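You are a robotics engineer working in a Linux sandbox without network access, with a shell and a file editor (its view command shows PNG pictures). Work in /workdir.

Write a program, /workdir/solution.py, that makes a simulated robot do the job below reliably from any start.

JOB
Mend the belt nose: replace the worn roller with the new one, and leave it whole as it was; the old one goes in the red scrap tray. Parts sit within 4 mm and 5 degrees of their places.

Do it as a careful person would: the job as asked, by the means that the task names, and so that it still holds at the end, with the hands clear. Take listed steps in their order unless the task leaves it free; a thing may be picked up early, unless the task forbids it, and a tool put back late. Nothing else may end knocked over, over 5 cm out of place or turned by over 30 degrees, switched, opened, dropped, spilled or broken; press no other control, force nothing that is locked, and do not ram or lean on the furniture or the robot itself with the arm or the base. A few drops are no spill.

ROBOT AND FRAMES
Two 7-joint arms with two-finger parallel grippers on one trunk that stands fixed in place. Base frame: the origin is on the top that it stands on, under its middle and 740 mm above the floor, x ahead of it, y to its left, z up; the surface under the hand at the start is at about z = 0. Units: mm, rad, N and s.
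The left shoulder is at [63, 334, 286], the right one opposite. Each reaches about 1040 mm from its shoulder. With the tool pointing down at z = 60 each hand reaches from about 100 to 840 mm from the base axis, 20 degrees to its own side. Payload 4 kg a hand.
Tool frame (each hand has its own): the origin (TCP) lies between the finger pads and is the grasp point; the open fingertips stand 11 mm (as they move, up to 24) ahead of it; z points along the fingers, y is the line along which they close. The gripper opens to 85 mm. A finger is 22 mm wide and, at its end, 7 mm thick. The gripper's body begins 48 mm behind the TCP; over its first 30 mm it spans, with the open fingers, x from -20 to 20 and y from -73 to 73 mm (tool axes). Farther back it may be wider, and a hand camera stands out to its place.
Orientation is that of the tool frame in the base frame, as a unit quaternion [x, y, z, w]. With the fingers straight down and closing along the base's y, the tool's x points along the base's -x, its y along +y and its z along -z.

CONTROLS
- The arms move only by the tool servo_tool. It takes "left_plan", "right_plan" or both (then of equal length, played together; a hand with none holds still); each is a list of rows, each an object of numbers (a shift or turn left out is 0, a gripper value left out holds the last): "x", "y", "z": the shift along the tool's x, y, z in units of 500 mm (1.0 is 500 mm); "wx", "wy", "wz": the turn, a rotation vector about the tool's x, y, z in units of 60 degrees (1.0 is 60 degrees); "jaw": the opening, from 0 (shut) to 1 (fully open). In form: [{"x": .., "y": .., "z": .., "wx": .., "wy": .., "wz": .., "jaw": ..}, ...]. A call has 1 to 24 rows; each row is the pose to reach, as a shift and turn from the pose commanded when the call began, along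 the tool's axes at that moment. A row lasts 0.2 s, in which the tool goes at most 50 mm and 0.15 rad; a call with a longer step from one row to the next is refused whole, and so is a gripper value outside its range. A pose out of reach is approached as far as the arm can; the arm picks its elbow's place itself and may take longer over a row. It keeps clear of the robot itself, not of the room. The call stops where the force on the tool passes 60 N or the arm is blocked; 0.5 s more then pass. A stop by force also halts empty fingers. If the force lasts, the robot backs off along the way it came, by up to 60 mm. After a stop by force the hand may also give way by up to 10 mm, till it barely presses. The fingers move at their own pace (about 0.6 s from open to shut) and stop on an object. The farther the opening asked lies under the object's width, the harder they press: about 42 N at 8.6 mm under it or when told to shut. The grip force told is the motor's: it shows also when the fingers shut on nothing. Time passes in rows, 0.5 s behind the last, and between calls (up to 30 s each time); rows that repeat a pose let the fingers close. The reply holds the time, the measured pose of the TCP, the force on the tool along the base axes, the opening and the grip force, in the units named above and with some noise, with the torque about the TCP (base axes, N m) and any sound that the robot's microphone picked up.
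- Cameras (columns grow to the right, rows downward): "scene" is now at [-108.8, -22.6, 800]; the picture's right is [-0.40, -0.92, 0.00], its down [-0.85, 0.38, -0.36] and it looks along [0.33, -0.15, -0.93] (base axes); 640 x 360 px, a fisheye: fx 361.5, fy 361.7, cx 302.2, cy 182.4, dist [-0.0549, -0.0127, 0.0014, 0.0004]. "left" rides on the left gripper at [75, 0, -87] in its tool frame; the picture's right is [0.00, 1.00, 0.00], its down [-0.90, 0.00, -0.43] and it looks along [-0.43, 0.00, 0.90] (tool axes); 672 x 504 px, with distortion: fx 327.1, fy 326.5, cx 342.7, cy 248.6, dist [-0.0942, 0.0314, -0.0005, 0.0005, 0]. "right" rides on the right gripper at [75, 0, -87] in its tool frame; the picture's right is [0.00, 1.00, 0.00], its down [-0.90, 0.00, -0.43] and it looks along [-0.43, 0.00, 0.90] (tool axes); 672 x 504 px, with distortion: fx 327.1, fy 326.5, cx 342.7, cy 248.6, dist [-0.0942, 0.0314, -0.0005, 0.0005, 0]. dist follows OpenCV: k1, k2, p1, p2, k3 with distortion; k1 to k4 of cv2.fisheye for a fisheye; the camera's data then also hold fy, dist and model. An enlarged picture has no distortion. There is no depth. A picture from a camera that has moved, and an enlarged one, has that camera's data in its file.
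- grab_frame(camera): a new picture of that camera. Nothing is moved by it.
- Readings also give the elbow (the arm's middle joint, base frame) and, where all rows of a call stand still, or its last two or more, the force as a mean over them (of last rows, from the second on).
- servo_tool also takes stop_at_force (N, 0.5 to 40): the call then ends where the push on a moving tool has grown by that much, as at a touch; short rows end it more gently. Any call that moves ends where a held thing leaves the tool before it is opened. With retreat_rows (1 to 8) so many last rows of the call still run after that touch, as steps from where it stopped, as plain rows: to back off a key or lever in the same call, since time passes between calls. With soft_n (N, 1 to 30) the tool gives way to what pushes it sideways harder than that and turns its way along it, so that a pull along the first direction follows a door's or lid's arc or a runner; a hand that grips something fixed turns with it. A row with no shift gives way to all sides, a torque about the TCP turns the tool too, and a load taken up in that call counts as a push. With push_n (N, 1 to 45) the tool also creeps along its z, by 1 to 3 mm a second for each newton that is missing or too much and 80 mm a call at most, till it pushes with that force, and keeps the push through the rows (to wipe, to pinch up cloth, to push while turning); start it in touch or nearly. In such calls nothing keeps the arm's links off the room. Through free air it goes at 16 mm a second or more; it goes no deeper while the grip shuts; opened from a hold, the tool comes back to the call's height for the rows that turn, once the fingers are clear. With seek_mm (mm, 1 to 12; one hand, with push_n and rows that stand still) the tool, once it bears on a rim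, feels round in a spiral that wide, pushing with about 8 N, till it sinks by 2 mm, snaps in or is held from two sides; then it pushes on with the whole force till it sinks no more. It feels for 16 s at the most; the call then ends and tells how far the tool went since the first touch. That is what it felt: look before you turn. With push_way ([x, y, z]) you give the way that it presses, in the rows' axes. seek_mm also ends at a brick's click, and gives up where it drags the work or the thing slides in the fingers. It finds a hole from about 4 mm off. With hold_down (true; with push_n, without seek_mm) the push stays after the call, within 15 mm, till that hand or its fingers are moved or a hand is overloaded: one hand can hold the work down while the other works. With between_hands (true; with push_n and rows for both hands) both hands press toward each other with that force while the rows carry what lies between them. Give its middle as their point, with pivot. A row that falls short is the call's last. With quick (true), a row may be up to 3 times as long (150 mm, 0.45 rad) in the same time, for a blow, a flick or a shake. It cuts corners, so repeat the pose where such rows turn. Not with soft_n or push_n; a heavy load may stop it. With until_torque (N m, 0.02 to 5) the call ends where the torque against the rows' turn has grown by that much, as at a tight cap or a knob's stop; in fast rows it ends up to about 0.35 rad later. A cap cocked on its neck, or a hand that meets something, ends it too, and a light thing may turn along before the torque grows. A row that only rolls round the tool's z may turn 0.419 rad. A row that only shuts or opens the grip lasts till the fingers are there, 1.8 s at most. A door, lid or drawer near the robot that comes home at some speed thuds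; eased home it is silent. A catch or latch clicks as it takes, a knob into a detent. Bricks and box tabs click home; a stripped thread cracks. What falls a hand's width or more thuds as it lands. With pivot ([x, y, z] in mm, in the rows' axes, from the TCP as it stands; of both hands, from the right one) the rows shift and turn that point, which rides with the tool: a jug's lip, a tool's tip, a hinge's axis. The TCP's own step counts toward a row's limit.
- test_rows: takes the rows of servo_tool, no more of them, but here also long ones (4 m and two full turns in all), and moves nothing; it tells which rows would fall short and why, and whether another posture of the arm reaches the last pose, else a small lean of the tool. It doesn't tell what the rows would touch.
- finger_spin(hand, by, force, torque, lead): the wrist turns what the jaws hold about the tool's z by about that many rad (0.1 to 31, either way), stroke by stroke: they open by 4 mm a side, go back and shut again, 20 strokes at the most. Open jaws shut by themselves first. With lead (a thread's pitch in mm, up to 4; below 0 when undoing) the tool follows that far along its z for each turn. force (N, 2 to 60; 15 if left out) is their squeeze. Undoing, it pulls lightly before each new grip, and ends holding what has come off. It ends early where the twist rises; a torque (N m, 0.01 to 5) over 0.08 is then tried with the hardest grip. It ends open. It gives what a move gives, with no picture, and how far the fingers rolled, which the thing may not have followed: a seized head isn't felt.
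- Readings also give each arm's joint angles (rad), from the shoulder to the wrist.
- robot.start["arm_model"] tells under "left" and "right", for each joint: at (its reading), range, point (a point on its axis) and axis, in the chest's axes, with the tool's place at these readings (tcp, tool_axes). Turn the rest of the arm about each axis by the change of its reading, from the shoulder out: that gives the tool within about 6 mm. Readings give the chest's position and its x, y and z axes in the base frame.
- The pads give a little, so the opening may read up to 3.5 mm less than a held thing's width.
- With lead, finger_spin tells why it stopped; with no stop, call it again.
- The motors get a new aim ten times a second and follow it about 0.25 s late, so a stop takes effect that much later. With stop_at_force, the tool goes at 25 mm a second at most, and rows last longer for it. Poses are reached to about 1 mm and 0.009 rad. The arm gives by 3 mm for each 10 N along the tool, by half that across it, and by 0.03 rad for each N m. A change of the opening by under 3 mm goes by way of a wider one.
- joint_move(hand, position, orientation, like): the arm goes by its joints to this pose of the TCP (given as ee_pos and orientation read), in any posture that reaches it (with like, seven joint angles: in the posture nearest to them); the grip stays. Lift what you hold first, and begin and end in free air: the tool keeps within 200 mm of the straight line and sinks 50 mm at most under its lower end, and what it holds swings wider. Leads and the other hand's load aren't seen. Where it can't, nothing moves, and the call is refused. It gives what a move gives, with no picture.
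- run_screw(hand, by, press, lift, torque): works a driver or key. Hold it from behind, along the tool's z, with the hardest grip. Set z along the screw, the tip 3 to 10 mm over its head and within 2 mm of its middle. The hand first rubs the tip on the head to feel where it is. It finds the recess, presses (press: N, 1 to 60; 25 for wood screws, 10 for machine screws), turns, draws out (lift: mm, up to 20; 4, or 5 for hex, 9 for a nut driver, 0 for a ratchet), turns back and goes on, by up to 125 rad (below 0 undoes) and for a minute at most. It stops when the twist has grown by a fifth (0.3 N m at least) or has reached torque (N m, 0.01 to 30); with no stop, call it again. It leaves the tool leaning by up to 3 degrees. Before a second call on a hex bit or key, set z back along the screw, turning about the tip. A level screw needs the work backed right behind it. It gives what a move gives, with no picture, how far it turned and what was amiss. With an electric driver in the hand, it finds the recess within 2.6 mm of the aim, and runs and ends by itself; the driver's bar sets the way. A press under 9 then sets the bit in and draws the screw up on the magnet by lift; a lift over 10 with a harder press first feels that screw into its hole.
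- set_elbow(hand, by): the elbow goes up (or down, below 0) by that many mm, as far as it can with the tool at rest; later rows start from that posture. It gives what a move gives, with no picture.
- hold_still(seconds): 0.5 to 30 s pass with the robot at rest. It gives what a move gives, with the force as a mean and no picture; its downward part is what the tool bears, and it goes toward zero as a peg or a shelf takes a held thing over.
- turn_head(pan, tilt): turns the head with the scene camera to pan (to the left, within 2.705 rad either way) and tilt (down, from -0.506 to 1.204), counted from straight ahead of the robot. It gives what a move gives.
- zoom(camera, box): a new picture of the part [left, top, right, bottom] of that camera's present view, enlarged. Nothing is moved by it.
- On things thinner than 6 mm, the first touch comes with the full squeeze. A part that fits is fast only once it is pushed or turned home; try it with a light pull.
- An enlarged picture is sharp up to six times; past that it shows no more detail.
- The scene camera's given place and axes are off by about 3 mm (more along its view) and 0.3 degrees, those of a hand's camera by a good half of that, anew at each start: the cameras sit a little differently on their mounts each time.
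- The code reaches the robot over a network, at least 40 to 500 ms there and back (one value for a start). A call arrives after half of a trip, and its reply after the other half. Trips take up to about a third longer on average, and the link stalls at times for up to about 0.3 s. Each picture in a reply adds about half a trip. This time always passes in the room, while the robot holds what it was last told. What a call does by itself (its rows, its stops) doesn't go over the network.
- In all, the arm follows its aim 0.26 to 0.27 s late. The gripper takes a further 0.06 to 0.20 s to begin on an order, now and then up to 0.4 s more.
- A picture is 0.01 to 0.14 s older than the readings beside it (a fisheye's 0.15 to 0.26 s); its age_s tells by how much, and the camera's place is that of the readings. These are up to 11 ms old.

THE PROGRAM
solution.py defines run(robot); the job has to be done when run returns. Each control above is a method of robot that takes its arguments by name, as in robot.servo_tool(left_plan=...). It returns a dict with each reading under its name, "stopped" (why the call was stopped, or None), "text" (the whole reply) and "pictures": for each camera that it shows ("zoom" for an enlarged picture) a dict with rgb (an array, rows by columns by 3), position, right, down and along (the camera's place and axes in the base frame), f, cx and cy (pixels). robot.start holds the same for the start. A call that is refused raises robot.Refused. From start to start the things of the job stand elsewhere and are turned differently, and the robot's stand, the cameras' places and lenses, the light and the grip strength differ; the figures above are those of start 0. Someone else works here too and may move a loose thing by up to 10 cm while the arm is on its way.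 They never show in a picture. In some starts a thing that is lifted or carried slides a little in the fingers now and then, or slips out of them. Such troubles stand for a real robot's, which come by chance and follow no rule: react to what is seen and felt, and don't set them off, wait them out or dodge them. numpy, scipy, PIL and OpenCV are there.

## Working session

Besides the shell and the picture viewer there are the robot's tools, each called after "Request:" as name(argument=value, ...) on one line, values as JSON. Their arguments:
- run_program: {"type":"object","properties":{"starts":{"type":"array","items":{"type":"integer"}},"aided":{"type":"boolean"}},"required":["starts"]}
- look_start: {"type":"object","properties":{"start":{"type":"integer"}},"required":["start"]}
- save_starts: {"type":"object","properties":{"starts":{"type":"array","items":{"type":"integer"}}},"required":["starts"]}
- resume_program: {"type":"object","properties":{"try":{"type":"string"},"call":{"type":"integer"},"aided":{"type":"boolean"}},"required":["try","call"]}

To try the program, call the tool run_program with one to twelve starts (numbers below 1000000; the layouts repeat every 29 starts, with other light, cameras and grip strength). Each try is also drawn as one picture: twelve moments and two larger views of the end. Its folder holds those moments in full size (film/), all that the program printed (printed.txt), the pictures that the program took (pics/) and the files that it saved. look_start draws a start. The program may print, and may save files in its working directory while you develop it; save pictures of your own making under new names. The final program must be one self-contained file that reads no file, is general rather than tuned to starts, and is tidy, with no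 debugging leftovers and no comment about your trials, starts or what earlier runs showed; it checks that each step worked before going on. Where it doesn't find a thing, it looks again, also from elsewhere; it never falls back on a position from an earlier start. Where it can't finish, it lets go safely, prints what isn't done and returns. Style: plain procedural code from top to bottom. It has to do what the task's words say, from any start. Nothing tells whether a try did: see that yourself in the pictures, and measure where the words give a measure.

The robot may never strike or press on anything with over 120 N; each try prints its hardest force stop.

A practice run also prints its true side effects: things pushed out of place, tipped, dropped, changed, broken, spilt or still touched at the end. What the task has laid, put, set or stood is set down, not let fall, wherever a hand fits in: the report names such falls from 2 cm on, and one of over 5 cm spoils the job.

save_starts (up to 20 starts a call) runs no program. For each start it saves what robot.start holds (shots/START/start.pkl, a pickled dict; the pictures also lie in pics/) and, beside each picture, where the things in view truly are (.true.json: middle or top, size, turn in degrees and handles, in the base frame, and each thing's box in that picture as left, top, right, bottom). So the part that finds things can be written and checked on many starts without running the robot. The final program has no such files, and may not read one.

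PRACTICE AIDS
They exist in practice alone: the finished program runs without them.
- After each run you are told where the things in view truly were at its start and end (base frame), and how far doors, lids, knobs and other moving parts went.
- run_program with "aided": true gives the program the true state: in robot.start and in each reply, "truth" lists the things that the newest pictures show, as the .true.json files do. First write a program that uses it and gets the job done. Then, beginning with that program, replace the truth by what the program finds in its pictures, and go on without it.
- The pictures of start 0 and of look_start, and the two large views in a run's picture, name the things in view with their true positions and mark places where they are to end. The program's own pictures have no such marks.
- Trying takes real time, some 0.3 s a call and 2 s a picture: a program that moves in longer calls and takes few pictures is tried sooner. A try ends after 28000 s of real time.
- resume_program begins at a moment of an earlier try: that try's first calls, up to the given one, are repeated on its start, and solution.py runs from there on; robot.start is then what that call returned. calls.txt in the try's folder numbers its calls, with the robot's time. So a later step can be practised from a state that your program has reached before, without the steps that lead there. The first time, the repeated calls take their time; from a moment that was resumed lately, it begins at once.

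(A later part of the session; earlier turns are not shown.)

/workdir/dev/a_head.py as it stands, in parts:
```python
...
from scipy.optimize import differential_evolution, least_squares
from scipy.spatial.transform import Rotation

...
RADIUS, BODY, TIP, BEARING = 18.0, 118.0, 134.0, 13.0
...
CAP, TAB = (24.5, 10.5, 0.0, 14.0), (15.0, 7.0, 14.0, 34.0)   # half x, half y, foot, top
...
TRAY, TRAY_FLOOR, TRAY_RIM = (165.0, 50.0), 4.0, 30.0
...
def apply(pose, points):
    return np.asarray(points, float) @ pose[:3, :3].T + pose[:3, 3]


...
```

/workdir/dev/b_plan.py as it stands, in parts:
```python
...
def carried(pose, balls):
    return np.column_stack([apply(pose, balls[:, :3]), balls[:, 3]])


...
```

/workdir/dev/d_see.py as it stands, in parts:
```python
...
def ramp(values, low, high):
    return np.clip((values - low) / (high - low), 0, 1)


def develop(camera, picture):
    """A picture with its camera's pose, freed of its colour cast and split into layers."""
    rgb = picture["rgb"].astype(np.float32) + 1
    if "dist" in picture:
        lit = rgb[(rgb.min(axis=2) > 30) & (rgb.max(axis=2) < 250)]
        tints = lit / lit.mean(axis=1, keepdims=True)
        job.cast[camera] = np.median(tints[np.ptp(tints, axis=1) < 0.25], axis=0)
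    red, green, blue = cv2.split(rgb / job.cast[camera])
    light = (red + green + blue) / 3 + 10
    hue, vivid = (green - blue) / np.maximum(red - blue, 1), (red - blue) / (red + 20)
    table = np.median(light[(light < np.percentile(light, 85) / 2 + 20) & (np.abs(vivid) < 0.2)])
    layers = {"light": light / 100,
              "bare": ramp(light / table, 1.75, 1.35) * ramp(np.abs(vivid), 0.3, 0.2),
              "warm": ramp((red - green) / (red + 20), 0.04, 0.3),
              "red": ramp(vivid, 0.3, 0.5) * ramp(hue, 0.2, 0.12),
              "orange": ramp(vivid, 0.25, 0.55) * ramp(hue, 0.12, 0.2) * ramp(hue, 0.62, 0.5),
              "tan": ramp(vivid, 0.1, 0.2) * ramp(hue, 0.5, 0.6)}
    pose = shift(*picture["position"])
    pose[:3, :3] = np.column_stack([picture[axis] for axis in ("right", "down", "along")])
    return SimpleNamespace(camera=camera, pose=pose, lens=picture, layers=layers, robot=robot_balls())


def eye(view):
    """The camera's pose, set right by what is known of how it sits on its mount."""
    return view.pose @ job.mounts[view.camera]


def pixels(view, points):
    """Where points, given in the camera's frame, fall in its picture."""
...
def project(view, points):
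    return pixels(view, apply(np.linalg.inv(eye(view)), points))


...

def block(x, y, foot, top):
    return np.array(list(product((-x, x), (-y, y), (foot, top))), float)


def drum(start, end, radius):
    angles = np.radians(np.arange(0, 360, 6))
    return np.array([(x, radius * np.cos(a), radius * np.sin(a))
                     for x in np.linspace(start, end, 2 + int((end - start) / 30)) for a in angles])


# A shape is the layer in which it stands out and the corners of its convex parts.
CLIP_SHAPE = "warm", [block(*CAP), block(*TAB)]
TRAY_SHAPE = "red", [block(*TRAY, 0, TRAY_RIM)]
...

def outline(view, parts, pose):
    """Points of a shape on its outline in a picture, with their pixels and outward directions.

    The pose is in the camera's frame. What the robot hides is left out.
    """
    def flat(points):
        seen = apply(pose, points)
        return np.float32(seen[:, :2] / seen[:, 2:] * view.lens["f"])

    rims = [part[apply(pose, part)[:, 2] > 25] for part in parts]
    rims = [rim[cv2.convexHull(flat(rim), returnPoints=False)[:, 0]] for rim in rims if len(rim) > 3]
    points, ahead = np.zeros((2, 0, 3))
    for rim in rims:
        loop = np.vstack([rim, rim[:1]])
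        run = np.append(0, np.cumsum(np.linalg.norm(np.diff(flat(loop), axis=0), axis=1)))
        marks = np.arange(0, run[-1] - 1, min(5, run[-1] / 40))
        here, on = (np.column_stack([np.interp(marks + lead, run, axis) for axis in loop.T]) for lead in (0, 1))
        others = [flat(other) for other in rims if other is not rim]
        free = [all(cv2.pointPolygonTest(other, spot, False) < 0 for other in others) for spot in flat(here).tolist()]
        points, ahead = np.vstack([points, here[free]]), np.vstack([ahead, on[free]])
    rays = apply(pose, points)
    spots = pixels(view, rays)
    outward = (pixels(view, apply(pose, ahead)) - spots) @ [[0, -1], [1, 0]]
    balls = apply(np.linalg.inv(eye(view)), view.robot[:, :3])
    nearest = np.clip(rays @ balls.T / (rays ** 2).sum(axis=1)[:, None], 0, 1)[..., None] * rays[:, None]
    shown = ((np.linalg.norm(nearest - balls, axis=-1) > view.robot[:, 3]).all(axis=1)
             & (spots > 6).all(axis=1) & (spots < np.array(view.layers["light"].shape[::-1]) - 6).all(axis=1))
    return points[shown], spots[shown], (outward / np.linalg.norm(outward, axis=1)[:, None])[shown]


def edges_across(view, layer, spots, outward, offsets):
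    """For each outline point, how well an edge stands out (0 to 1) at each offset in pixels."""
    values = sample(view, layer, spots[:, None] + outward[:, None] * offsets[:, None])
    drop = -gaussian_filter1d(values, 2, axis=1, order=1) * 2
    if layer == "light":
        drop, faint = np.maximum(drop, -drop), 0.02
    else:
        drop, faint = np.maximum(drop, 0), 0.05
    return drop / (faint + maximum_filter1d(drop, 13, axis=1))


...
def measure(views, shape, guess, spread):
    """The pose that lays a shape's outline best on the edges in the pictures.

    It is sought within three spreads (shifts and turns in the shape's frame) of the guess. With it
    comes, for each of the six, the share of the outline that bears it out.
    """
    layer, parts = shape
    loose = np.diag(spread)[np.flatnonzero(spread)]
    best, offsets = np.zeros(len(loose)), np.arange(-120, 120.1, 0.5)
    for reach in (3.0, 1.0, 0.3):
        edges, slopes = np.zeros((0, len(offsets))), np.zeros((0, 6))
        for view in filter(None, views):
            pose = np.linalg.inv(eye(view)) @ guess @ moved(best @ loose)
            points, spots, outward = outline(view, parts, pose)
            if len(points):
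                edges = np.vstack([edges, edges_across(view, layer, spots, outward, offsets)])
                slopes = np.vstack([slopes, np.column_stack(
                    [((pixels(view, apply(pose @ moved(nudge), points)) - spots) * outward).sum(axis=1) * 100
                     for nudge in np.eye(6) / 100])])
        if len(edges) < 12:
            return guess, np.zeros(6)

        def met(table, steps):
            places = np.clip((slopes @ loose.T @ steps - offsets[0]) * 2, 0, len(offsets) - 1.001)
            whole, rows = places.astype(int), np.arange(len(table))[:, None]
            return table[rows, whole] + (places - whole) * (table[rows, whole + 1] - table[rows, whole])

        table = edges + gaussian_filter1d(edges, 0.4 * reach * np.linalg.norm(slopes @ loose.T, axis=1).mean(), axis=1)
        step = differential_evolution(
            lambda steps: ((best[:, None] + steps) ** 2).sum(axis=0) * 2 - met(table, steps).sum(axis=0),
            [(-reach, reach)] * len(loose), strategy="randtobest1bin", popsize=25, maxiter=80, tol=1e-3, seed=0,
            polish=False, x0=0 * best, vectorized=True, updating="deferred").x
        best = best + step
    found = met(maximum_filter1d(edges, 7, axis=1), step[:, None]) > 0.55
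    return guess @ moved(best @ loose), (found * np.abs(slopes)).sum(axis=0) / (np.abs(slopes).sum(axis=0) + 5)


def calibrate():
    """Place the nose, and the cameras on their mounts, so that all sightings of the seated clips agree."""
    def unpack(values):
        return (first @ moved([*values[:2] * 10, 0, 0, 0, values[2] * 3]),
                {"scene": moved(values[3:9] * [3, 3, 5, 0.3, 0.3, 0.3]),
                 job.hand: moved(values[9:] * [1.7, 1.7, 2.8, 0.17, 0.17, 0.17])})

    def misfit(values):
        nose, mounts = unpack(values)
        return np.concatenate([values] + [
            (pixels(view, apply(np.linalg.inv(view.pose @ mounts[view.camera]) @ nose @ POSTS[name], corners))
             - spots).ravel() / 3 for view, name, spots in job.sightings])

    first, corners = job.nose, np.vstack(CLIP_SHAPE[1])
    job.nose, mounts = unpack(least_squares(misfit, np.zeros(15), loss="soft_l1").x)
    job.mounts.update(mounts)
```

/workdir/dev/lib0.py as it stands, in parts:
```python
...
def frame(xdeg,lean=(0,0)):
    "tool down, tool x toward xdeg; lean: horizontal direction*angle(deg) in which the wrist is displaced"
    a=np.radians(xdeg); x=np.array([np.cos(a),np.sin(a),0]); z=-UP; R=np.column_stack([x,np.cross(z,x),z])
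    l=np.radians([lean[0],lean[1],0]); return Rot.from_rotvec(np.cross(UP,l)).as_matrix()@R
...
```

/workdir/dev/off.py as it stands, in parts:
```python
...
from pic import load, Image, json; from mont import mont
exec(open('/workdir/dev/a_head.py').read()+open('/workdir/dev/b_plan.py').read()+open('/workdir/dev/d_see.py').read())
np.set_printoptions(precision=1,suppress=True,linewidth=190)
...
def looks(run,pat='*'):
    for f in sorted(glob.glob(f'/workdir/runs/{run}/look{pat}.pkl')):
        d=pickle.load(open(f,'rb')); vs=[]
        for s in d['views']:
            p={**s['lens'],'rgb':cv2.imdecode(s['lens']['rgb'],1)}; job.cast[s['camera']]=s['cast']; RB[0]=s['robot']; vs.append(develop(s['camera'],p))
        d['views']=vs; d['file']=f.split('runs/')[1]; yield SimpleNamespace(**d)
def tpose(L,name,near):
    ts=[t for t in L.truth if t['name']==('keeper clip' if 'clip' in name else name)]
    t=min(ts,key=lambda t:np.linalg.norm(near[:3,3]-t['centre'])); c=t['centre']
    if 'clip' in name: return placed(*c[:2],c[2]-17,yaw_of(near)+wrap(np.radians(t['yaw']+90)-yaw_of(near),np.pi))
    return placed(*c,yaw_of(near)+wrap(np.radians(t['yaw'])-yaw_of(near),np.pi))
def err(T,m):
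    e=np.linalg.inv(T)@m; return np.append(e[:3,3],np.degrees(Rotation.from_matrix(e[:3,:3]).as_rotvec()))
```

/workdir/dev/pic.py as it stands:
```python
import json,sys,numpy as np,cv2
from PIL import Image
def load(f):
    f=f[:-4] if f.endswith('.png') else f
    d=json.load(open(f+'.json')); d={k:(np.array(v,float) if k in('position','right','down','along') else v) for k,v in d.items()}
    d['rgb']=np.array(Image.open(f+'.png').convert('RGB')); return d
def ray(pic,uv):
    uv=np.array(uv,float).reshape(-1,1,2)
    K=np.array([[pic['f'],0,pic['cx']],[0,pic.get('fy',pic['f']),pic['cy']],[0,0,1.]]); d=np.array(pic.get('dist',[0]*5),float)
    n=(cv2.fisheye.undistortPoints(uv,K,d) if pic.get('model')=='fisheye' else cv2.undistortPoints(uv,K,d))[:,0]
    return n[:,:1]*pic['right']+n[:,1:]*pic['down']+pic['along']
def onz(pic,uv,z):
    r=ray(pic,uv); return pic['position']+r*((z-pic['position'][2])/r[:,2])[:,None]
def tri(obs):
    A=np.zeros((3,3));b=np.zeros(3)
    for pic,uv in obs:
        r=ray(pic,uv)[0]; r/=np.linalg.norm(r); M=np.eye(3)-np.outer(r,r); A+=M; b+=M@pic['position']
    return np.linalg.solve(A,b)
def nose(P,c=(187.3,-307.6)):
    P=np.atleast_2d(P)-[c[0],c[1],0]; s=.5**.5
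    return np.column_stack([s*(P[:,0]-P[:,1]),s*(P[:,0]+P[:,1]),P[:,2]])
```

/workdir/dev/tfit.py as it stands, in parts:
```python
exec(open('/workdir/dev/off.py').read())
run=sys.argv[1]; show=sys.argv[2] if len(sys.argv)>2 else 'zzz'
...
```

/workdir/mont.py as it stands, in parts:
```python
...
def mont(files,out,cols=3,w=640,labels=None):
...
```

View /tmp/m1.png

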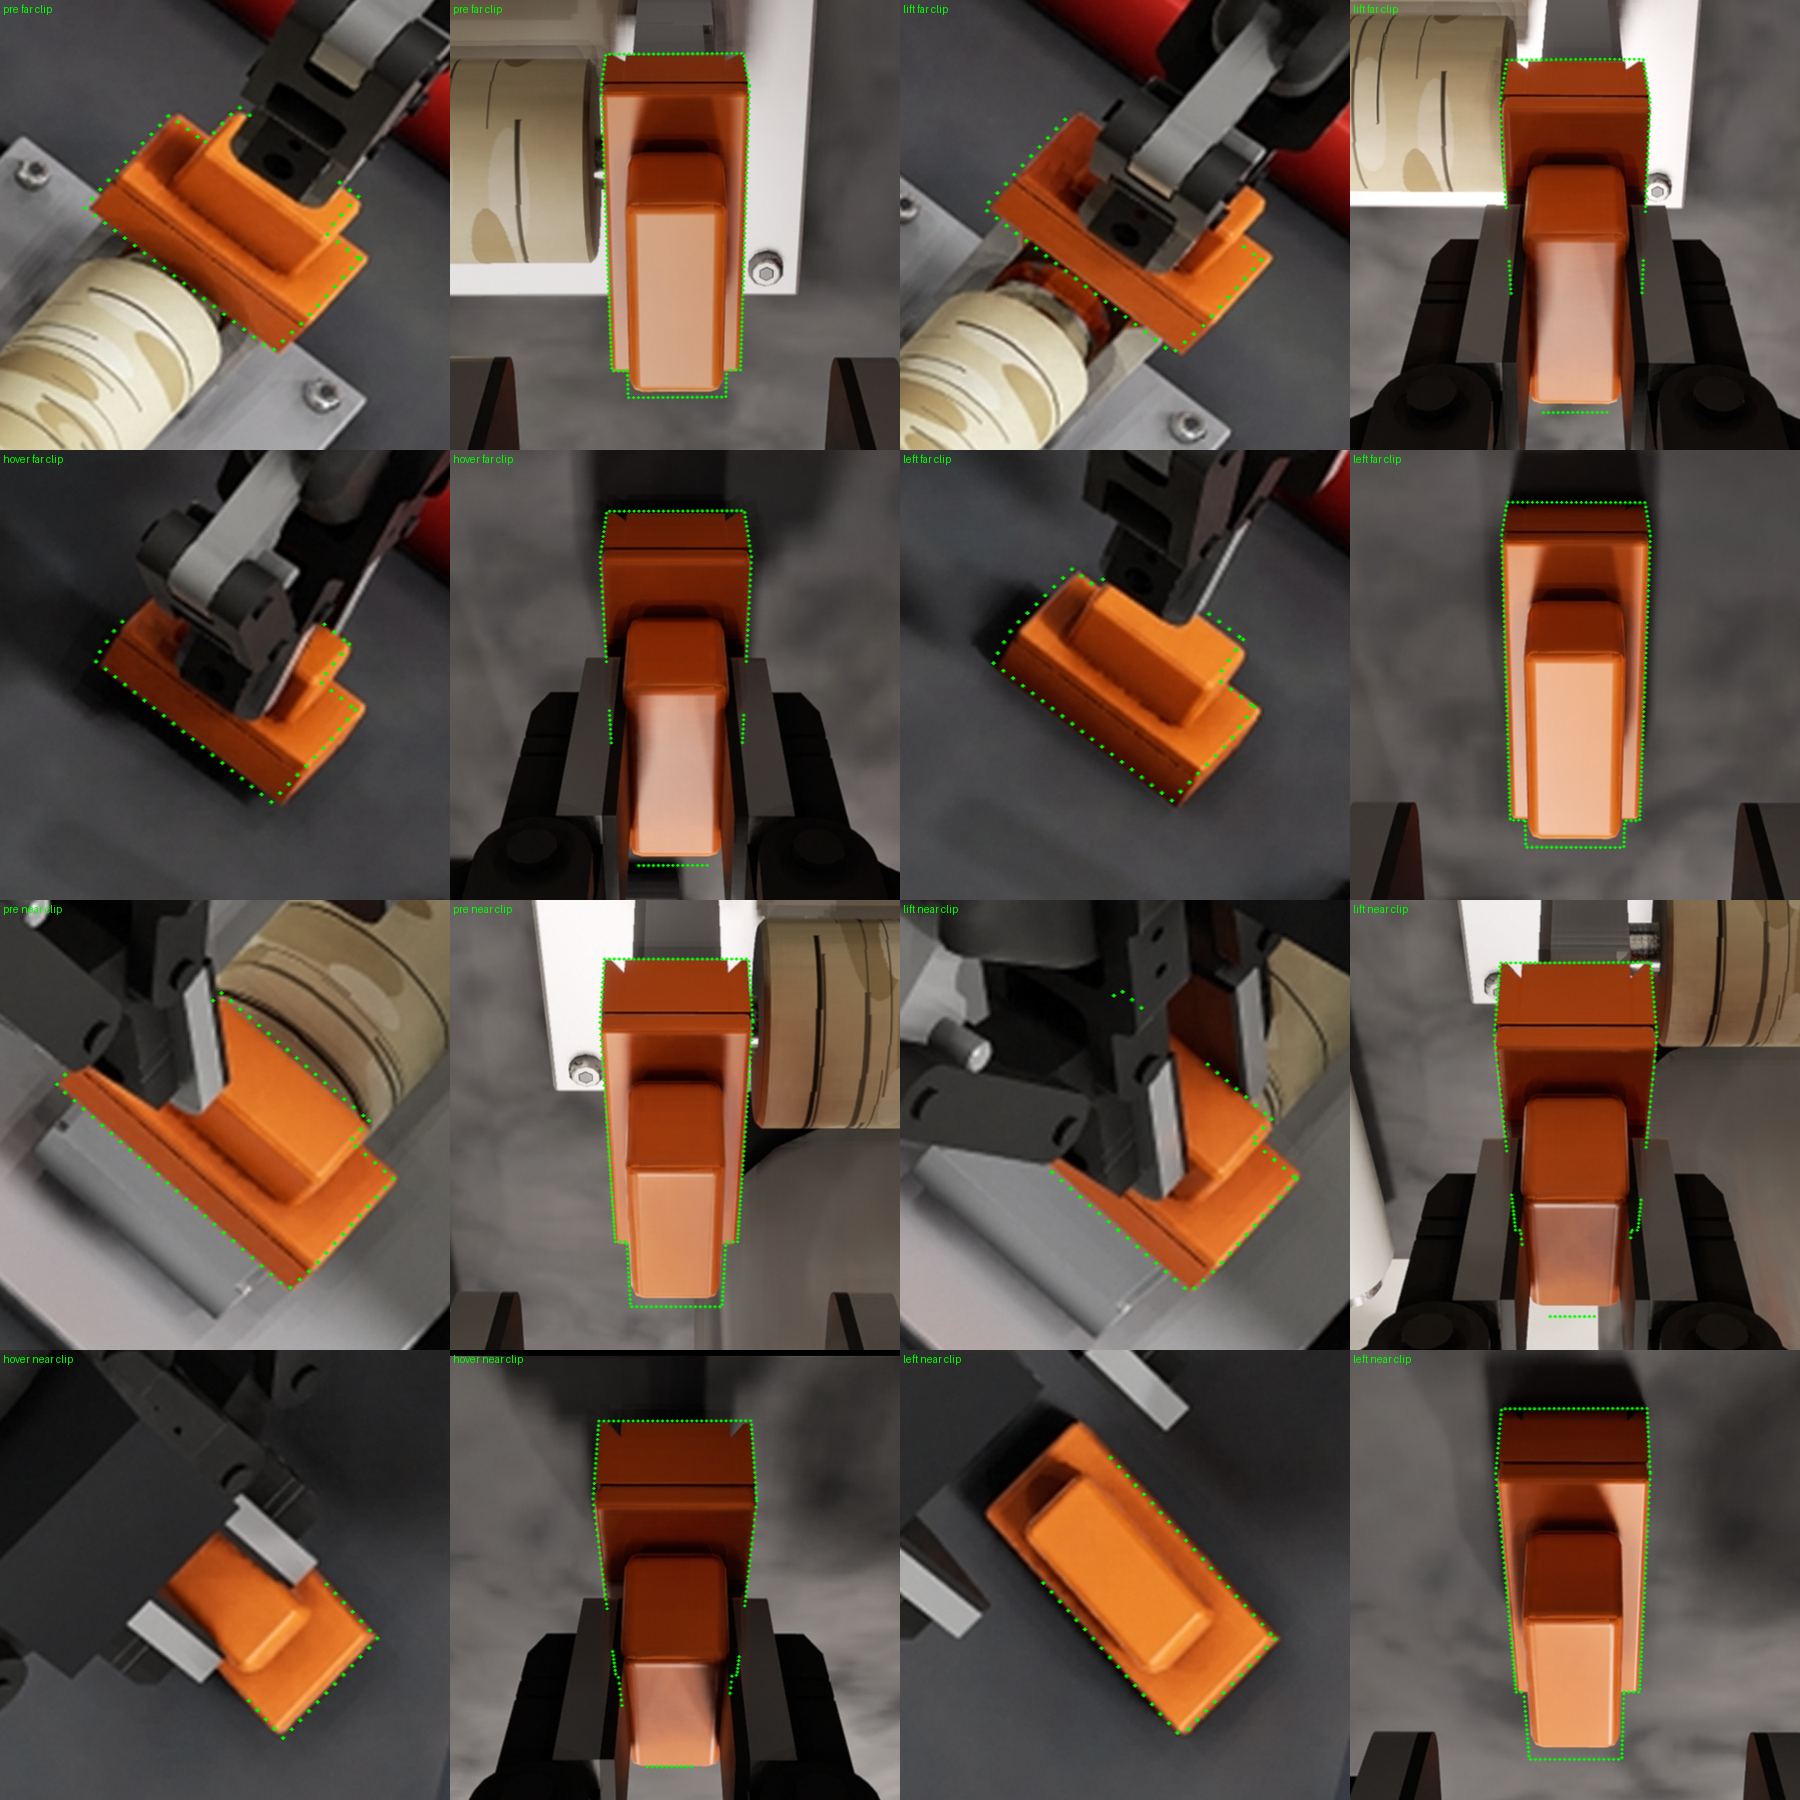

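```bash
cd /workdir && cat > /tmp/t.py <<'E'
exec(open('/workdir/dev/off.py').read())
from scipy.optimize import least_squares
D=np.array([d for d in product((-1,-.4,0,.4,1),repeat=3) if max(np.abs(d))==1]); D=D/np.linalg.norm(D,axis=1)[:,None]
def rblock(x,y,foot,top,r): return (block(x-r,y-r,foot+r,top-r)[:,None]+r*D).reshape(-1,3)
V=[]
for L in looks('011*'):
    if L.tag.split()[0] in('pre','left') and 'clip' in L.tag: V.append((L.views[1],tpose(L,L.name,L.guess)))
    if L.tag=='left near clip': V.append((L.views[0],tpose(L,L.name,L.guess)))
def resid(v,shape,m):
    pose=np.linalg.inv(eye(v))@m; P,s,o=outline(v,shape[1],pose); off=np.arange(-12,12.1,.5); E=edges_across(v,shape[0],s,o,off)
    E=E*np.exp(-(off/10)**2); return P,off[E.argmax(1)]*apply(pose,P)[:,2]/v.lens['f'],E.max(1)
for tx,ty,r,rc in [(15,7,2,.3),(15,7,2,.8),(14,7,2,.3),(14,7,1.5,.3),(14.5,7,2,.3),(15,7,3,.3)]:
    shape=('warm',[rblock(24.5,10.5,0,14,rc),rblock(tx,ty,10,34,r)]); print(tx,ty,r,rc)
    for v,T in V:
        m,sup=measure([v],shape,T,(3,3,3,.5,1,1) if v.camera!='scene' else (3,3,0,0,0,1)); P,d,E=resid(v,shape,m); g=E>.4
        reg={'capside':(P[:,2]<15)&(abs(P[:,1])>10),'capend':(P[:,2]<15)&(abs(P[:,1])<9),'tabside':(P[:,2]>15)&(abs(P[:,1])>6),'tabend':(P[:,2]>15)&(abs(P[:,1])<5)}
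        print('   ',v.camera,err(T,m),(sup[:3]*100).round(),{k:round(float(np.median(d[g&r_])),2) for k,r_ in reg.items() if (g&r_).any()})
E
python3 /tmp/t.py
```

```text
15 7 2 0.3
    right [ 2.5 -0.1  3.6  0.1  0.8 -0.1] [93. 99. 95.] {'capside': 0.0, 'capend': 0.0, 'tabside': -0.14, 'tabend': 0.07}
    right [ 3.9 -1.   7.  -0.  -0.5  0. ] [61. 93. 56.] {'capside': 0.07, 'capend': 0.0, 'tabside': -0.55, 'tabend': -0.9}
    right [ 3.2 -0.5  1.6  0.1  0.2 -0.3] [80. 85. 79.] {'capside': 0.08, 'capend': 0.07, 'tabside': -0.22, 'tabend': 0.0}
    right [ 5.5 -0.4  4.1 -0.   0.  -0.3] [67. 95. 63.] {'capside': 0.0, 'capend': 0.0, 'tabside': -0.22, 'tabend': -0.89}
    scene [1.8 1.4 0.  0.  0.  0. ] [84. 53. 35.] {'capside': 0.0, 'capend': 0.0}
15 7 2 0.8
    right [ 2.8 -0.1  4.3  0.   1.1 -0. ] [91. 99. 94.] {'capside': 0.0, 'capend': 0.0, 'tabside': -0.17, 'tabend': 0.0}
    right [ 4.3 -1.   7.6 -0.1 -0.6  0. ] [62. 94. 58.] {'capside': 0.0, 'capend': 0.0, 'tabside': -0.62, 'tabend': -0.96}
    right [ 3.7 -0.4  1.9  0.1  0.1 -0.4] [80. 74. 77.] {'capside': 0.08, 'capend': 0.07, 'tabside': -0.22, 'tabend': 0.0}
    right [ 6.2 -0.4  4.7 -0.1  0.4 -0.3] [69. 94. 63.] {'capside': 0.0, 'capend': 0.0, 'tabside': -0.35, 'tabend': -0.99}
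    scene [1.7 1.4 0.  0.  0.  0. ] [83. 52. 33.] {'capside': 0.0, 'capend': 0.0}
14 7 2 0.3
    right [ 3.  -0.1  4.5  0.  -0.6 -0. ] [91. 99. 94.] {'capside': -0.07, 'capend': 0.07, 'tabside': -0.07, 'tabend': 0.21}
    right [ 3.8 -1.   6.8  0.  -0.2  0.1] [94. 98. 93.] {'capside': 0.07, 'capend': 0.0, 'tabside': -0.21, 'tabend': 0.0}
    right [ 3.8 -0.6  2.8 -0.1  1.  -0.1] [88. 98. 91.] {'capside': 0.08, 'capend': 0.07, 'tabside': -0.22, 'tabend': 0.07}
    right [ 5.  -0.4  3.4 -0.   0.  -0.2] [91. 99. 93.] {'capside': 0.08, 'capend': 0.0, 'tabside': -0.15, 'tabend': -0.07}
    scene [1.8 1.4 0.  0.  0.  0. ] [84. 53. 35.] {'capside': 0.0, 'capend': 0.0}
14 7 1.5 0.3
    right [ 2.8 -0.1  4.3  0.  -0.1 -0. ] [90. 99. 93.] {'capside': -0.07, 'capend': 0.07, 'tabside': -0.21, 'tabend': 0.21}
    right [ 3.6 -1.   6.6 -0.   0.4  0. ] [89. 95. 89.] {'capside': 0.07, 'capend': 0.0, 'tabside': -0.41, 'tabend': -0.07}
    right [ 3.4 -0.6  2.4 -0.2  1.2 -0.1] [87. 91. 88.] {'capside': 0.08, 'capend': 0.07, 'tabside': -0.29, 'tabend': 0.0}
    right [ 4.9 -0.4  3.1 -0.  -0.2 -0.3] [85. 95. 85.] {'capside': 0.08, 'capend': -0.07, 'tabside': -0.21, 'tabend': -0.15}
    scene [1.8 1.4 0.  0.  0.  0. ] [84. 53. 35.] {'capside': 0.0, 'capend': 0.0}
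14.5 7 2 0.3
    right [ 2.8 -0.1  4.1 -0.   0.2 -0. ] [93. 99. 95.] {'capside': -0.07, 'capend': 0.0, 'tabside': -0.14, 'tabend': 0.14}
    right [ 3.5 -1.   6.3 -0.   0.7  0. ] [92. 99. 93.] {'capside': 0.07, 'capend': -0.07, 'tabside': -0.21, 'tabend': 0.0}
    right [ 3.4 -0.6  2.3 -0.1  1.1 -0.1] [86. 91. 88.] {'capside': 0.08, 'capend': 0.0, 'tabside': -0.22, 'tabend': 0.0}
    right [ 4.8 -0.4  2.9 -0.1 -0.4 -0.3] [87. 99. 89.] {'capside': 0.15, 'capend': 0.0, 'tabside': -0.15, 'tabend': -0.11}
    scene [1.8 1.4 0.  0.  0.  0. ] [84. 53. 35.] {'capside': 0.0, 'capend': 0.0}
15 7 3 0.3
    right [ 2.9 -0.1  4.3 -0.   0.  -0. ] [93. 99. 95.] {'capside': -0.07, 'capend': 0.0, 'tabside': 0.14, 'tabend': 0.07}
    right [ 3.5 -1.   6.4 -0.1  0.5  0. ] [94. 98. 94.] {'capside': 0.07, 'capend': 0.0, 'tabside': 0.0, 'tabend': -0.14}
    right [ 3.7 -0.6  2.7 -0.1  1.  -0.1] [88. 97. 91.] {'capside': 0.08, 'capend': 0.07, 'tabside': -0.15, 'tabend': -0.07}
    right [ 5.  -0.4  3.3 -0.  -0.  -0.3] [91. 99. 93.] {'capside': 0.08, 'capend': 0.0, 'tabside': -0.07, 'tabend': -0.22}
    scene [1.8 1.4 0.  0.  0.  0. ] [84. 53. 35.] {'capside': 0.0, 'capend': 0.0}
```

```bash
cd /workdir && python3 - <<'E'
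s=open('dev/d_see.py').read()
s=s.replace('''"warm": ramp((red - green) / (red + 20), 0.04, 0.3),''','''"warm": (red - green) / 50,''')
s=s.replace('''def block(x, y, foot, top):
    return np.array(list(product((-x, x), (-y, y), (foot, top))), float)
''','''def block(x, y, foot, top, rounding=0.0):
    corners = np.array(list(product((rounding - x, x - rounding), (rounding - y, y - rounding),
                                    (foot + rounding, top - rounding))))
    ways = np.array([way for way in product((-1, 0, 1), repeat=3) if any(way)])
    return (corners[:, None] + rounding * ways / np.linalg.norm(ways, axis=1)[:, None]).reshape(-1, 3)
''')
s=s.replace('[block(*CAP), block(*TAB)]','[block(*CAP), block(*TAB[:2], CAP[3] - 4, TAB[3], 2.6)]')
open('dev/d_see.py','w').write(s)
E
python3 dev/tfit.py '011*' 'new roller' | cut -c1-150; cat > /tmp/t.py <<'E'
exec(open('/workdir/dev/off.py').read())
ims=[]
for L in looks('011*'):
    if L.tag in('far new roller','lift new roller','hover new roller','left new roller','lift worn roller','hover worn roller'):
        v=L.views[0]; T=tpose(L,L.name,L.guess)
        for e in (-1,1):
            c=project(v,apply(T,[e*125,0,0])).astype(int)
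            if (c>40).all() and (c<600).all(): ims.append(Image.fromarray(v.lens['rgb']).crop((c[0]-60,c[1]-60,c[0]+60,c[1]+60)))
mont(ims,'/tmp/m2.png',4,450)
E
python3 /tmp/t.py
```

```text
  sight scene far clip [5.3 4.2 0.4 0.  0.  0.9] [87. 89. 86. 67. 76. 68.]
  sight scene near clip [3.9 2.8 0.4 0.  0.  0.7] [86. 91. 81. 72. 70. 72.]
CAL nose [-0.   8.   0.   0.   0.   0.3] scene [-0.4  0.1 -0.4  0.3 -0.  -0. ] hand [0. 0. 0. 0. 0. 0.]
  sight right far clip [ 8.7  0.  -0.   0.   0.   0.3] [0. 0. 0. 0. 0. 0.]
CAL nose [0.5 7.6 0.  0.  0.  0.3] scene [-0.1 -0.  -0.2  0.3 -0.   0. ] hand [0. 0. 0. 0. 0. 0.]
  sight right far clip [ 2.2 -0.1  2.8  0.   0.  -0.1] [95. 99. 96. 98. 93. 97.]
CAL nose [ 0.2  2.3  0.   0.   0.  -0. ] scene [ 1.   1.  -0.9  0.2  0.2  0.3] hand [ 0.  -1.3  2.4  0.   0.  -0. ]
pre far clip    [ 2. -0.2 0.1 0. -0. ] [92 99 93] | [ 1.5 -0.  0.4 0.  0.3] [92 85 82] | [ 2.1 -0.2 0.2 0. -0. ] [93 99 95] | 1.5
lift far clip   [ 2.2 0.2 -0.1 0.8 0.6] [92 77 88] | [ 1.8 0.1 0.5 -0.1 0.6] [89 87 84] | [2.1 0.2 0.2 2.2 0.6] [89 76 85] | 1.5
hover far clip   [ 2. -1.  0.6 2.3 0.6] [90 78 88] | [ 1.5 -0.9 1.3 -0.  0.6] [88 90 86] | [ 2.1 -1.  0.7 2.1 0.6] [91 77 87] | 1.6
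left far clip   [ 2.2 -1.  0.9 0.  0.1] [94 99 96] | [ 1.7 -1.9 0.3 0.  0.7] [90 91 88] | [ 2.3 -1.  1.  0.  0.1] [95 99 96] | 1.0
  sight right near clip [ 2.  -0.6 -1.   0.   0.  -0.1] [86. 99. 89. 95. 84. 96.]
CAL nose [ 0.3 -0.7  0.   0.   0.  -0. ] scene [ 2.6  2.2 -1.5  0.2  0.2  0.3] hand [-0.1  1.2  3.8  0.   0.  -0.2]
pre near clip   [-1. -0.5 -0.1 0.  0. ] [88 99 90] | [-1.1 -0.  0.5 0.  0.3] [87 94 88] | [-0.7 -0.5 0.1 0.  0. ] [88 99 90] | 1.8
lift near clip   [-0.5 -0.7 -0.7 -1.4 0.2] [86 80 82] | [-1. -0.7 -0.4 -0.5 0.2] [83 84 78] | [-0.1 -0.7 -0.5 -1.8 0.1] [84 78 80] | 2.0
hover near clip  [-0.5 -0.2 -0.6 -1.7 0.2] [89 80 83] | [-0.5 -0.4 0.8 1.2 0.3] [85 87 45] | [-0.5 -0.2 -0.6 -1.7 0.2] [90 79 85] | 1.9
left near clip   [-0.2 -0.3 0.4 0. -0.2] [91 98 93] | [-0. -0.7 0.6 0. -0. ] [84 95 61] | [-0.2 -0.3 0.3 0. -0.2] [90 99 93] | 0.8
pre worn roller  [ 9.4 -0.2 -2.8 0.5 0. ] [77 80 82] | [ 7.7 -0.3 3.  0.3 -0.1] [78 81 80] | [ 3.3 -6. -0.7 0.5 -0.2] [50 80 79] | 1.5
lift worn roller  [ 2.7 -0.6 -3.  0.2 0. ] [92 94 92] | [ 1.6 -0.8 -0.8 0.6 0.1] [91 83 82] | [ 3.1 -0.5 -2.6 0.2 -0. ] [60 96 94] | 1.8
hover worn roller [ 9.2 0.2 -0.9 1.1 -0.2] [72 92 87] | [ 2.4 -0.8 1.7 0.8 0.1] [77 94 94] | [ 3.9 0.1 -1.8 0.4 -0.1] [60 93 92] | 1.5
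left worn roller  [ 1.6 0.3 0.7 0.3 -0.2] [70 94 84] | [ 2.2 -3.6 5.4 0.4 0. ] [76 88 88] | [ 2.3 0.3 -1.6 0.3 -0.2] [65 98 93] | 1.1
far new roller   [-0.3 -0.9 0. -0.1 0.1] [84 96 91] | [-0.4 -1.3 -1.2 0.3 -0. ] [91 97 95] | [ 4.7 -0.5 -2.2 0.1 0.2] [42 91 79] | 1.4
pre new roller   [-0.4 -0.8 -1.3 0.2 0.3] [86 95 93] | [-0.4 -1.4 -1.4 0.2 -0. ] [87 93 90] | [ 1.8 -0.6 -1.8 0.1 0.2] [37 95 92] | 1.3
lift new roller  [ 7.4 -0. -0.7 -0.1 0.4] [34 69 74] | [ 7.7 -0.2 -0.2 1. -0.1] [36 86 78] | [ 2.  0.1 -1.2 -0.4 0.3] [43 69 69] | 1.4
hover new roller  [10.8 -0.9 -1.9 0.2 0.2] [37 75 76] | [ 8.1 -1.6 2.4 0.6 -0.3] [65 81 63] | [12.5 -0.5 -2.3 -0. -0.1] [38 82 83] | 1.3
left new roller  [ 12.5 -1.8 -12.8  0.5  0.6] [79 82 71] | [10.3 -1.7 -7.1 0.4 0.4] [78 92 73] | [ 7.1 -3. -15.8  0.4  1.6] [35 73 67] | 1.4
```

View /tmp/m2.png

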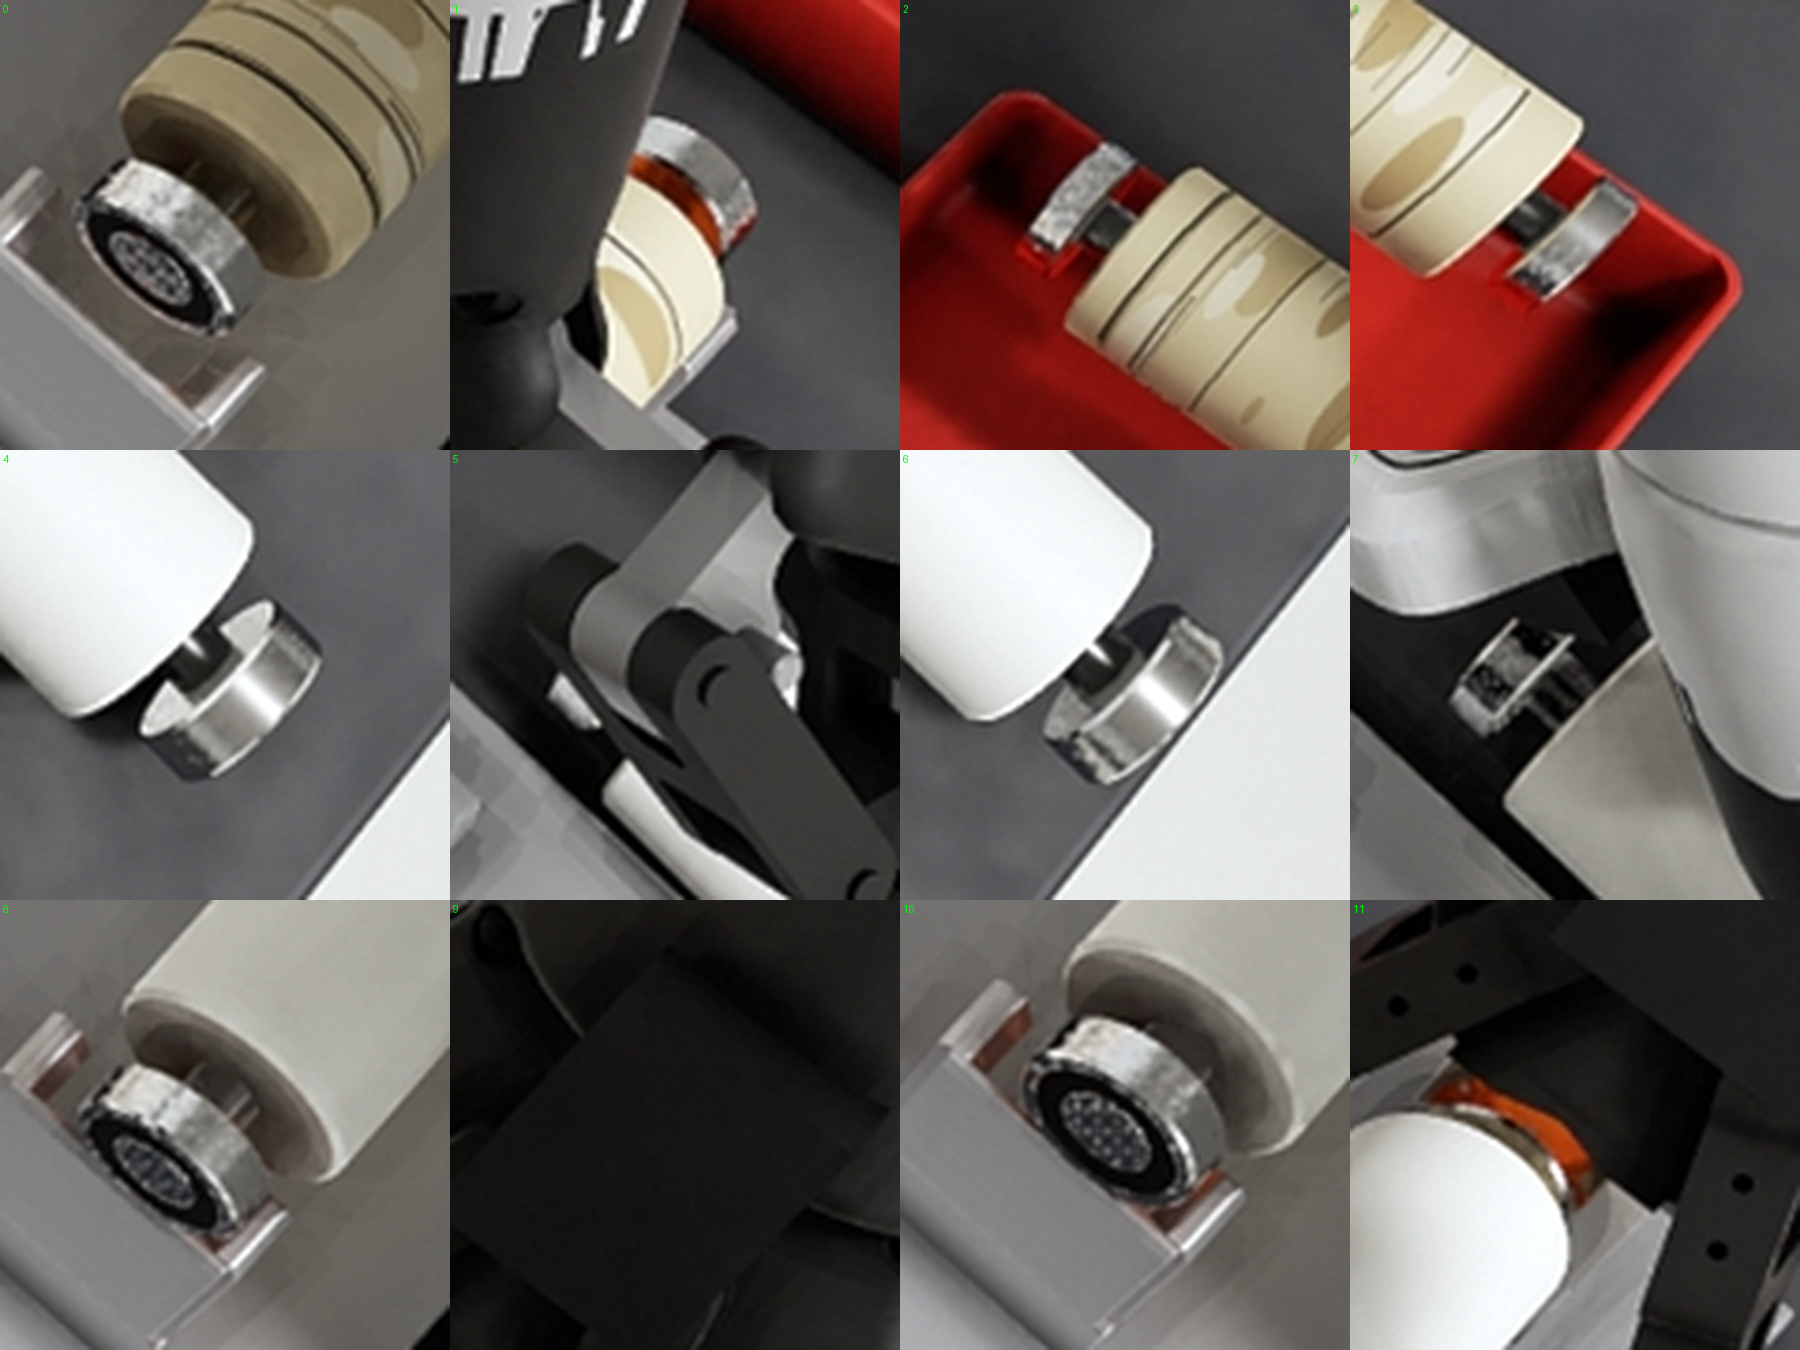

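```bash
cd /workdir && python3 - <<'E'
s=open('dev/d_see.py').read()
a=s.index('def drum('); b=s.index('def edges_across')
s=s[:a]+'''def ring(x, radius):
    angles = np.radians(np.arange(0, 360, 7.5))
    return np.column_stack([np.full(len(angles), x), radius * np.cos(angles), radius * np.sin(angles)])


def shape_of(layer, parts, creases=()):
    """A shape is made of convex parts and of loops along which its surface bends sharply."""
    return SimpleNamespace(layer=layer, parts=parts, creases=list(creases), corners=np.vstack(parts),
                           faces=[np.unique(ConvexHull(part).equations.round(4), axis=0) for part in parts])


CLIP_SHAPE = shape_of("warm", [block(*CAP), block(*TAB[:2], CAP[3] - 4, TAB[3], 2.6)])
TRAY_SHAPE = shape_of("red", [block(*TRAY, 0, TRAY_RIM)])
ROLLER_SHAPE = shape_of(
    "light",
    [np.vstack([ring(x * (BODY - 1.5), RADIUS) for x in np.linspace(-1, 1, 9)]
               + [ring(x * BODY, RADIUS - 1.5) for x in (-1, 1)])]
    + [np.vstack([ring(x * TIP, BEARING), ring(x * (TIP - 8), BEARING)]) for x in (-1, 1)],
    [ring(x * at, radius) for x in (-1, 1)
     for at, radius in ((BODY - 0.6, RADIUS - 0.6), (TIP - 8, BEARING), (TIP, BEARING))])


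def outline(view, shape, pose):
    """Points on a shape's edges in a picture, with their pixels and outward directions.

    The pose is in the camera's frame. What the shape itself or the robot hides is left out.
    """
    def flat(points):
        seen = apply(pose, points)
        return np.float32(seen[:, :2] / seen[:, 2:] * view.lens["f"])

    loops = [part[apply(pose, part)[:, 2] > 25] for part in shape.parts + shape.creases]
    points, ahead = np.zeros((2, 0, 3))
    for loop in (loop[cv2.convexHull(flat(loop), returnPoints=False)[:, 0]] for loop in loops if len(loop) > 3):
        loop = np.vstack([loop, loop[:1]])
        run = np.append(0, np.cumsum(np.linalg.norm(np.diff(flat(loop), axis=0), axis=1)))
        marks = np.arange(0, run[-1] - 1, min(6, run[-1] / 50))
        points, ahead = (np.vstack([old, np.column_stack([np.interp(marks + lead, run, axis) for axis in loop.T])])
                         for old, lead in ((points, 0), (ahead, 1)))
    rays = apply(pose, points)
    spots = pixels(view, rays)
    outward = (pixels(view, apply(pose, ahead)) - spots) @ [[0, -1], [1, 0]]
    shown = (spots > 6).all(axis=1) & (spots < np.array(view.layers["light"].shape[::-1]) - 6).all(axis=1)
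    for faces in shape.faces:
        rate = (np.linalg.inv(pose)[:3, 3] - points) @ faces[:, :3].T + 1e-9
        crossing = -(points @ faces[:, :3].T + faces[:, 3] + 0.4) / rate
        shown &= np.where(rate < 0, crossing, 0).max(axis=1, initial=0) > np.where(rate > 0, crossing, 1).min(axis=1)
    balls = carried(np.linalg.inv(eye(view)), view.robot)
    nearest = np.clip(rays @ balls[:, :3].T / (rays ** 2).sum(axis=1)[:, None], 0, 1)[..., None] * rays[:, None]
    shown &= (np.linalg.norm(nearest - balls[:, :3], axis=-1) > balls[:, 3]).all(axis=1)
    return points[shown], spots[shown], (outward / np.linalg.norm(outward, axis=1)[:, None])[shown]


'''+s[b:]
s=s.replace('''    layer, parts = shape
''','').replace('outline(view, parts, pose)\n            if','outline(view, shape, pose)\n            if').replace('edges_across(view, layer, spots, outward, offsets)])','edges_across(view, shape.layer, spots, outward, offsets)])')
s=s.replace('''        step = differential_evolution(
            lambda steps: ((best[:, None] + steps) ** 2).sum(axis=0) * 2 - met(table, steps).sum(axis=0),
            [(-reach, reach)] * len(loose), strategy="randtobest1bin", popsize=25, maxiter=80, tol=1e-3, seed=0,
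            polish=False, x0=0 * best, vectorized=True, updating="deferred").x
''','''        step = differential_evolution(misfit, [(-reach, reach)] * len(loose), popsize=25, maxiter=60, tol=1e-3, seed=0,
                                      polish=False, x0=0 * best, vectorized=True, updating="deferred").x
        for axis in np.eye(len(loose)):
            trials = (step * (1 - axis))[:, None] + np.outer(axis, np.append(np.linspace(-reach, reach, 121), step @ axis))
            step = trials[:, np.argmin(misfit(trials))]
''').replace('''        table = edges + gaussian''','''        def misfit(steps):
            return ((best[:, None] + steps) ** 2).sum(axis=0) - met(table, steps).sum(axis=0)

        table = edges + gaussian''')
s=s.replace('np.vstack(CLIP_SHAPE[1])','CLIP_SHAPE.corners[::9]')
open('dev/d_see.py','w').write(s)
s=open('dev/a_head.py').read()
s=s.replace('from scipy.spatial.transform','from scipy.spatial import ConvexHull\nfrom scipy.spatial.transform')
open('dev/a_head.py','w').write(s)
E
sed -i 's/outline(v,shape\[1\],/outline(v,shape,/' dev/off.py; sed -i 's/np.vstack(CLIP_SHAPE\[1\])/CLIP_SHAPE.corners[::9]/' dev/tfit.py
python3 dev/tfit.py '011*' 'new roller' | cut -c1-150
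```

```text
  sight scene far clip [5.1 4.3 0.6 0.  0.  0.7] [73. 87. 85. 70. 66. 67.]
  sight scene near clip [4.  2.9 0.5 0.  0.  0.6] [73. 89. 80. 73. 62. 70.]
CAL nose [-1.   5.9  0.   0.   0.   0.3] scene [-0.5 -0.2 -1.6  0.1  0.  -0. ] hand [0. 0. 0. 0. 0. 0.]
  sight right far clip [6.5 1.  0.  0.  0.  0.3] [0. 0. 0. 0. 0. 0.]
CAL nose [-0.6  5.1  0.   0.   0.   0.3] scene [-0.1 -0.2 -1.5  0.1  0.  -0. ] hand [0. 0. 0. 0. 0. 0.]
  sight right far clip [ 2.1 -0.1  2.6  0.   0.  -0.1] [92. 98. 94. 97. 91. 96.]
CAL nose [ 0.   1.6  0.   0.   0.  -0. ] scene [ 0.6 -0.  -1.3  0.1  0.2  0.2] hand [-0.1 -0.7  2.4  0.   0.  -0. ]
pre far clip    [ 1.4 -0.1 0.1 0. -0.1] [91 98 94] | [1.1 0.4 0.7 0. 0. ] [79 85 83] | [ 1.5 -0.1 0.3 0. -0.1] [92 98 94] | 1.1
lift far clip   [1.6 0.3 0. 0.6 0.5] [87 82 87] | [ 1.4 0.1 0.2 -0.6 0.6] [70 84 82] | [1.6 0.3 0.1 1.2 0.5] [93 83 87] | 1.3
hover far clip   [ 1.6 -0.8 0.4 0.8 0.5] [90 84 89] | [ 0.9 -0.8 0.5 -0.8 0.7] [76 87 85] | [ 1.7 -0.8 0.4 0.1 0.4] [93 82 87] | 1.2
left far clip   [ 1.4 -0.9 0.7 0.  0.1] [95 99 97] | [ 1.1 -1.2 0.4 0.  0.3] [84 86 84] | [ 1.6 -0.9 1.  0.  0.1] [ 96 100 97] | 0.9
  sight right near clip [ 1.5 -0.5 -0.8  0.   0.  -0.1] [84. 94. 86. 90. 81. 93.]
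CAL nose [ 0.2  0.4  0.   0.   0.  -0.1] scene [ 0.9  0.1 -1.2  0.1  0.3  0.2] hand [-0.2  0.4  2.8  0.   0.  -0.1]
pre near clip   [ 0.1 -0.4 -0.3 0.  0. ] [83 95 89] | [ 0. -0.  0.6 0.  0.2] [61 91 84] | [ 0.4 -0.4 -0.  0. -0. ] [86 93 87] | 1.3
lift near clip   [ 0.5 -0.6 -0.8 -1.1 0.1] [77 81 76] | [-0.4 -0.6 -0.9 2.5 0.1] [78 79 71] | [ 0.9 -0.6 -0.6 -1.8 0. ] [82 81 78] | 1.3
hover near clip  [ 0.5 -0.2 -0.7 -1.4 0.2] [86 82 80] | [ 0.1 -0.2 1.  1.3 0.3] [82 83 40] | [ 0.6 -0.1 -0.7 -1.6 0.2] [85 83 80] | 1.3
left near clip   [ 0.9 -0.3 0.2 0. -0.2] [88 91 91] | [ 0.7 -0.6 0.5 0. -0.3] [73 86 60] | [ 1. -0.2 0.3 0. -0.2] [89 89 90] | 0.8
pre worn roller  [ 9.7 0.8 -1.2 0.3 -0. ] [84 83 86] | [ 7.8 0.7 3.3 0.4 -0.1] [80 82 80] | [ 3.5 -6.1 -0.6 0.5 -0.1] [76 81 81] | 1.7
lift worn roller  [ 8.1 -0. -1.8 0.5 -0.2] [76 85 84] | [ 4.7 0.2 -0.3 2.7 0.3] [82 81 81] | [ 1.8 -0.3 -2.5 0.1 -0.1] [82 96 96] | 1.5
hover worn roller [ 7.7 0.2 -0.8 0.7 -0.2] [84 96 94] | [15.8 -0.7 1.2 0.7 0.2] [98 94 93] | [ 2.6 0.2 -1.5 0.3 -0.2] [82 96 95] | 1.8
left worn roller  [-0.  0.4 0.4 0. -0.3] [79 92 81] | [ 0.6 -2.5 3.8 -0. -0.2] [83 87 87] | [ 3.6 0.3 -1.2 0.5 -0.2] [69 98 83] | 1.9
far new roller   [-0.1 -1.1 -1.2 -0.5 0.3] [94 96 92] | [-0. -1.4 -2. -0.1 0.1] [93 98 94] | [-1. -0.4 -3.7 -0.5 0.1] [95 94 90] | 2.2
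pre new roller   [ 0.3 -0.7 -1.2 0.2 0.3] [89 93 92] | [ 0.4 -0.5 0.9 -0.7 0.3] [94 92 90] | [ 0.8 -0.5 -1.7 0.3 0.1] [66 95 93] | 2.3
lift new roller  [-0.3 -0. -1. -0.2 0.5] [90 87 86] | [0.2 0.1 0.7 0.2 0.2] [89 95 90] | [10.4 0.2 -1.1 -0.1 0.3] [74 92 90] | 1.9
hover new roller  [ 0.4 -0.4 -2.6 -0.1 -0.1] [88 93 93] | [ 2.7 -0.5 0.6 -3.4 -0.2] [90 79 87] | [10.4 -0.4 -2.5 -0.1 -0.2] [72 96 91] | 1.7
left new roller  [ 14.1 -0.6 -12.3  0.8  0.3] [82 77 76] | [11.4 -0.7 -8.  1.5 0.3] [82 83 79] | [ 12.3 -2.3 -13.1  0.3  1.5] [62 65 68] | 1.6
```

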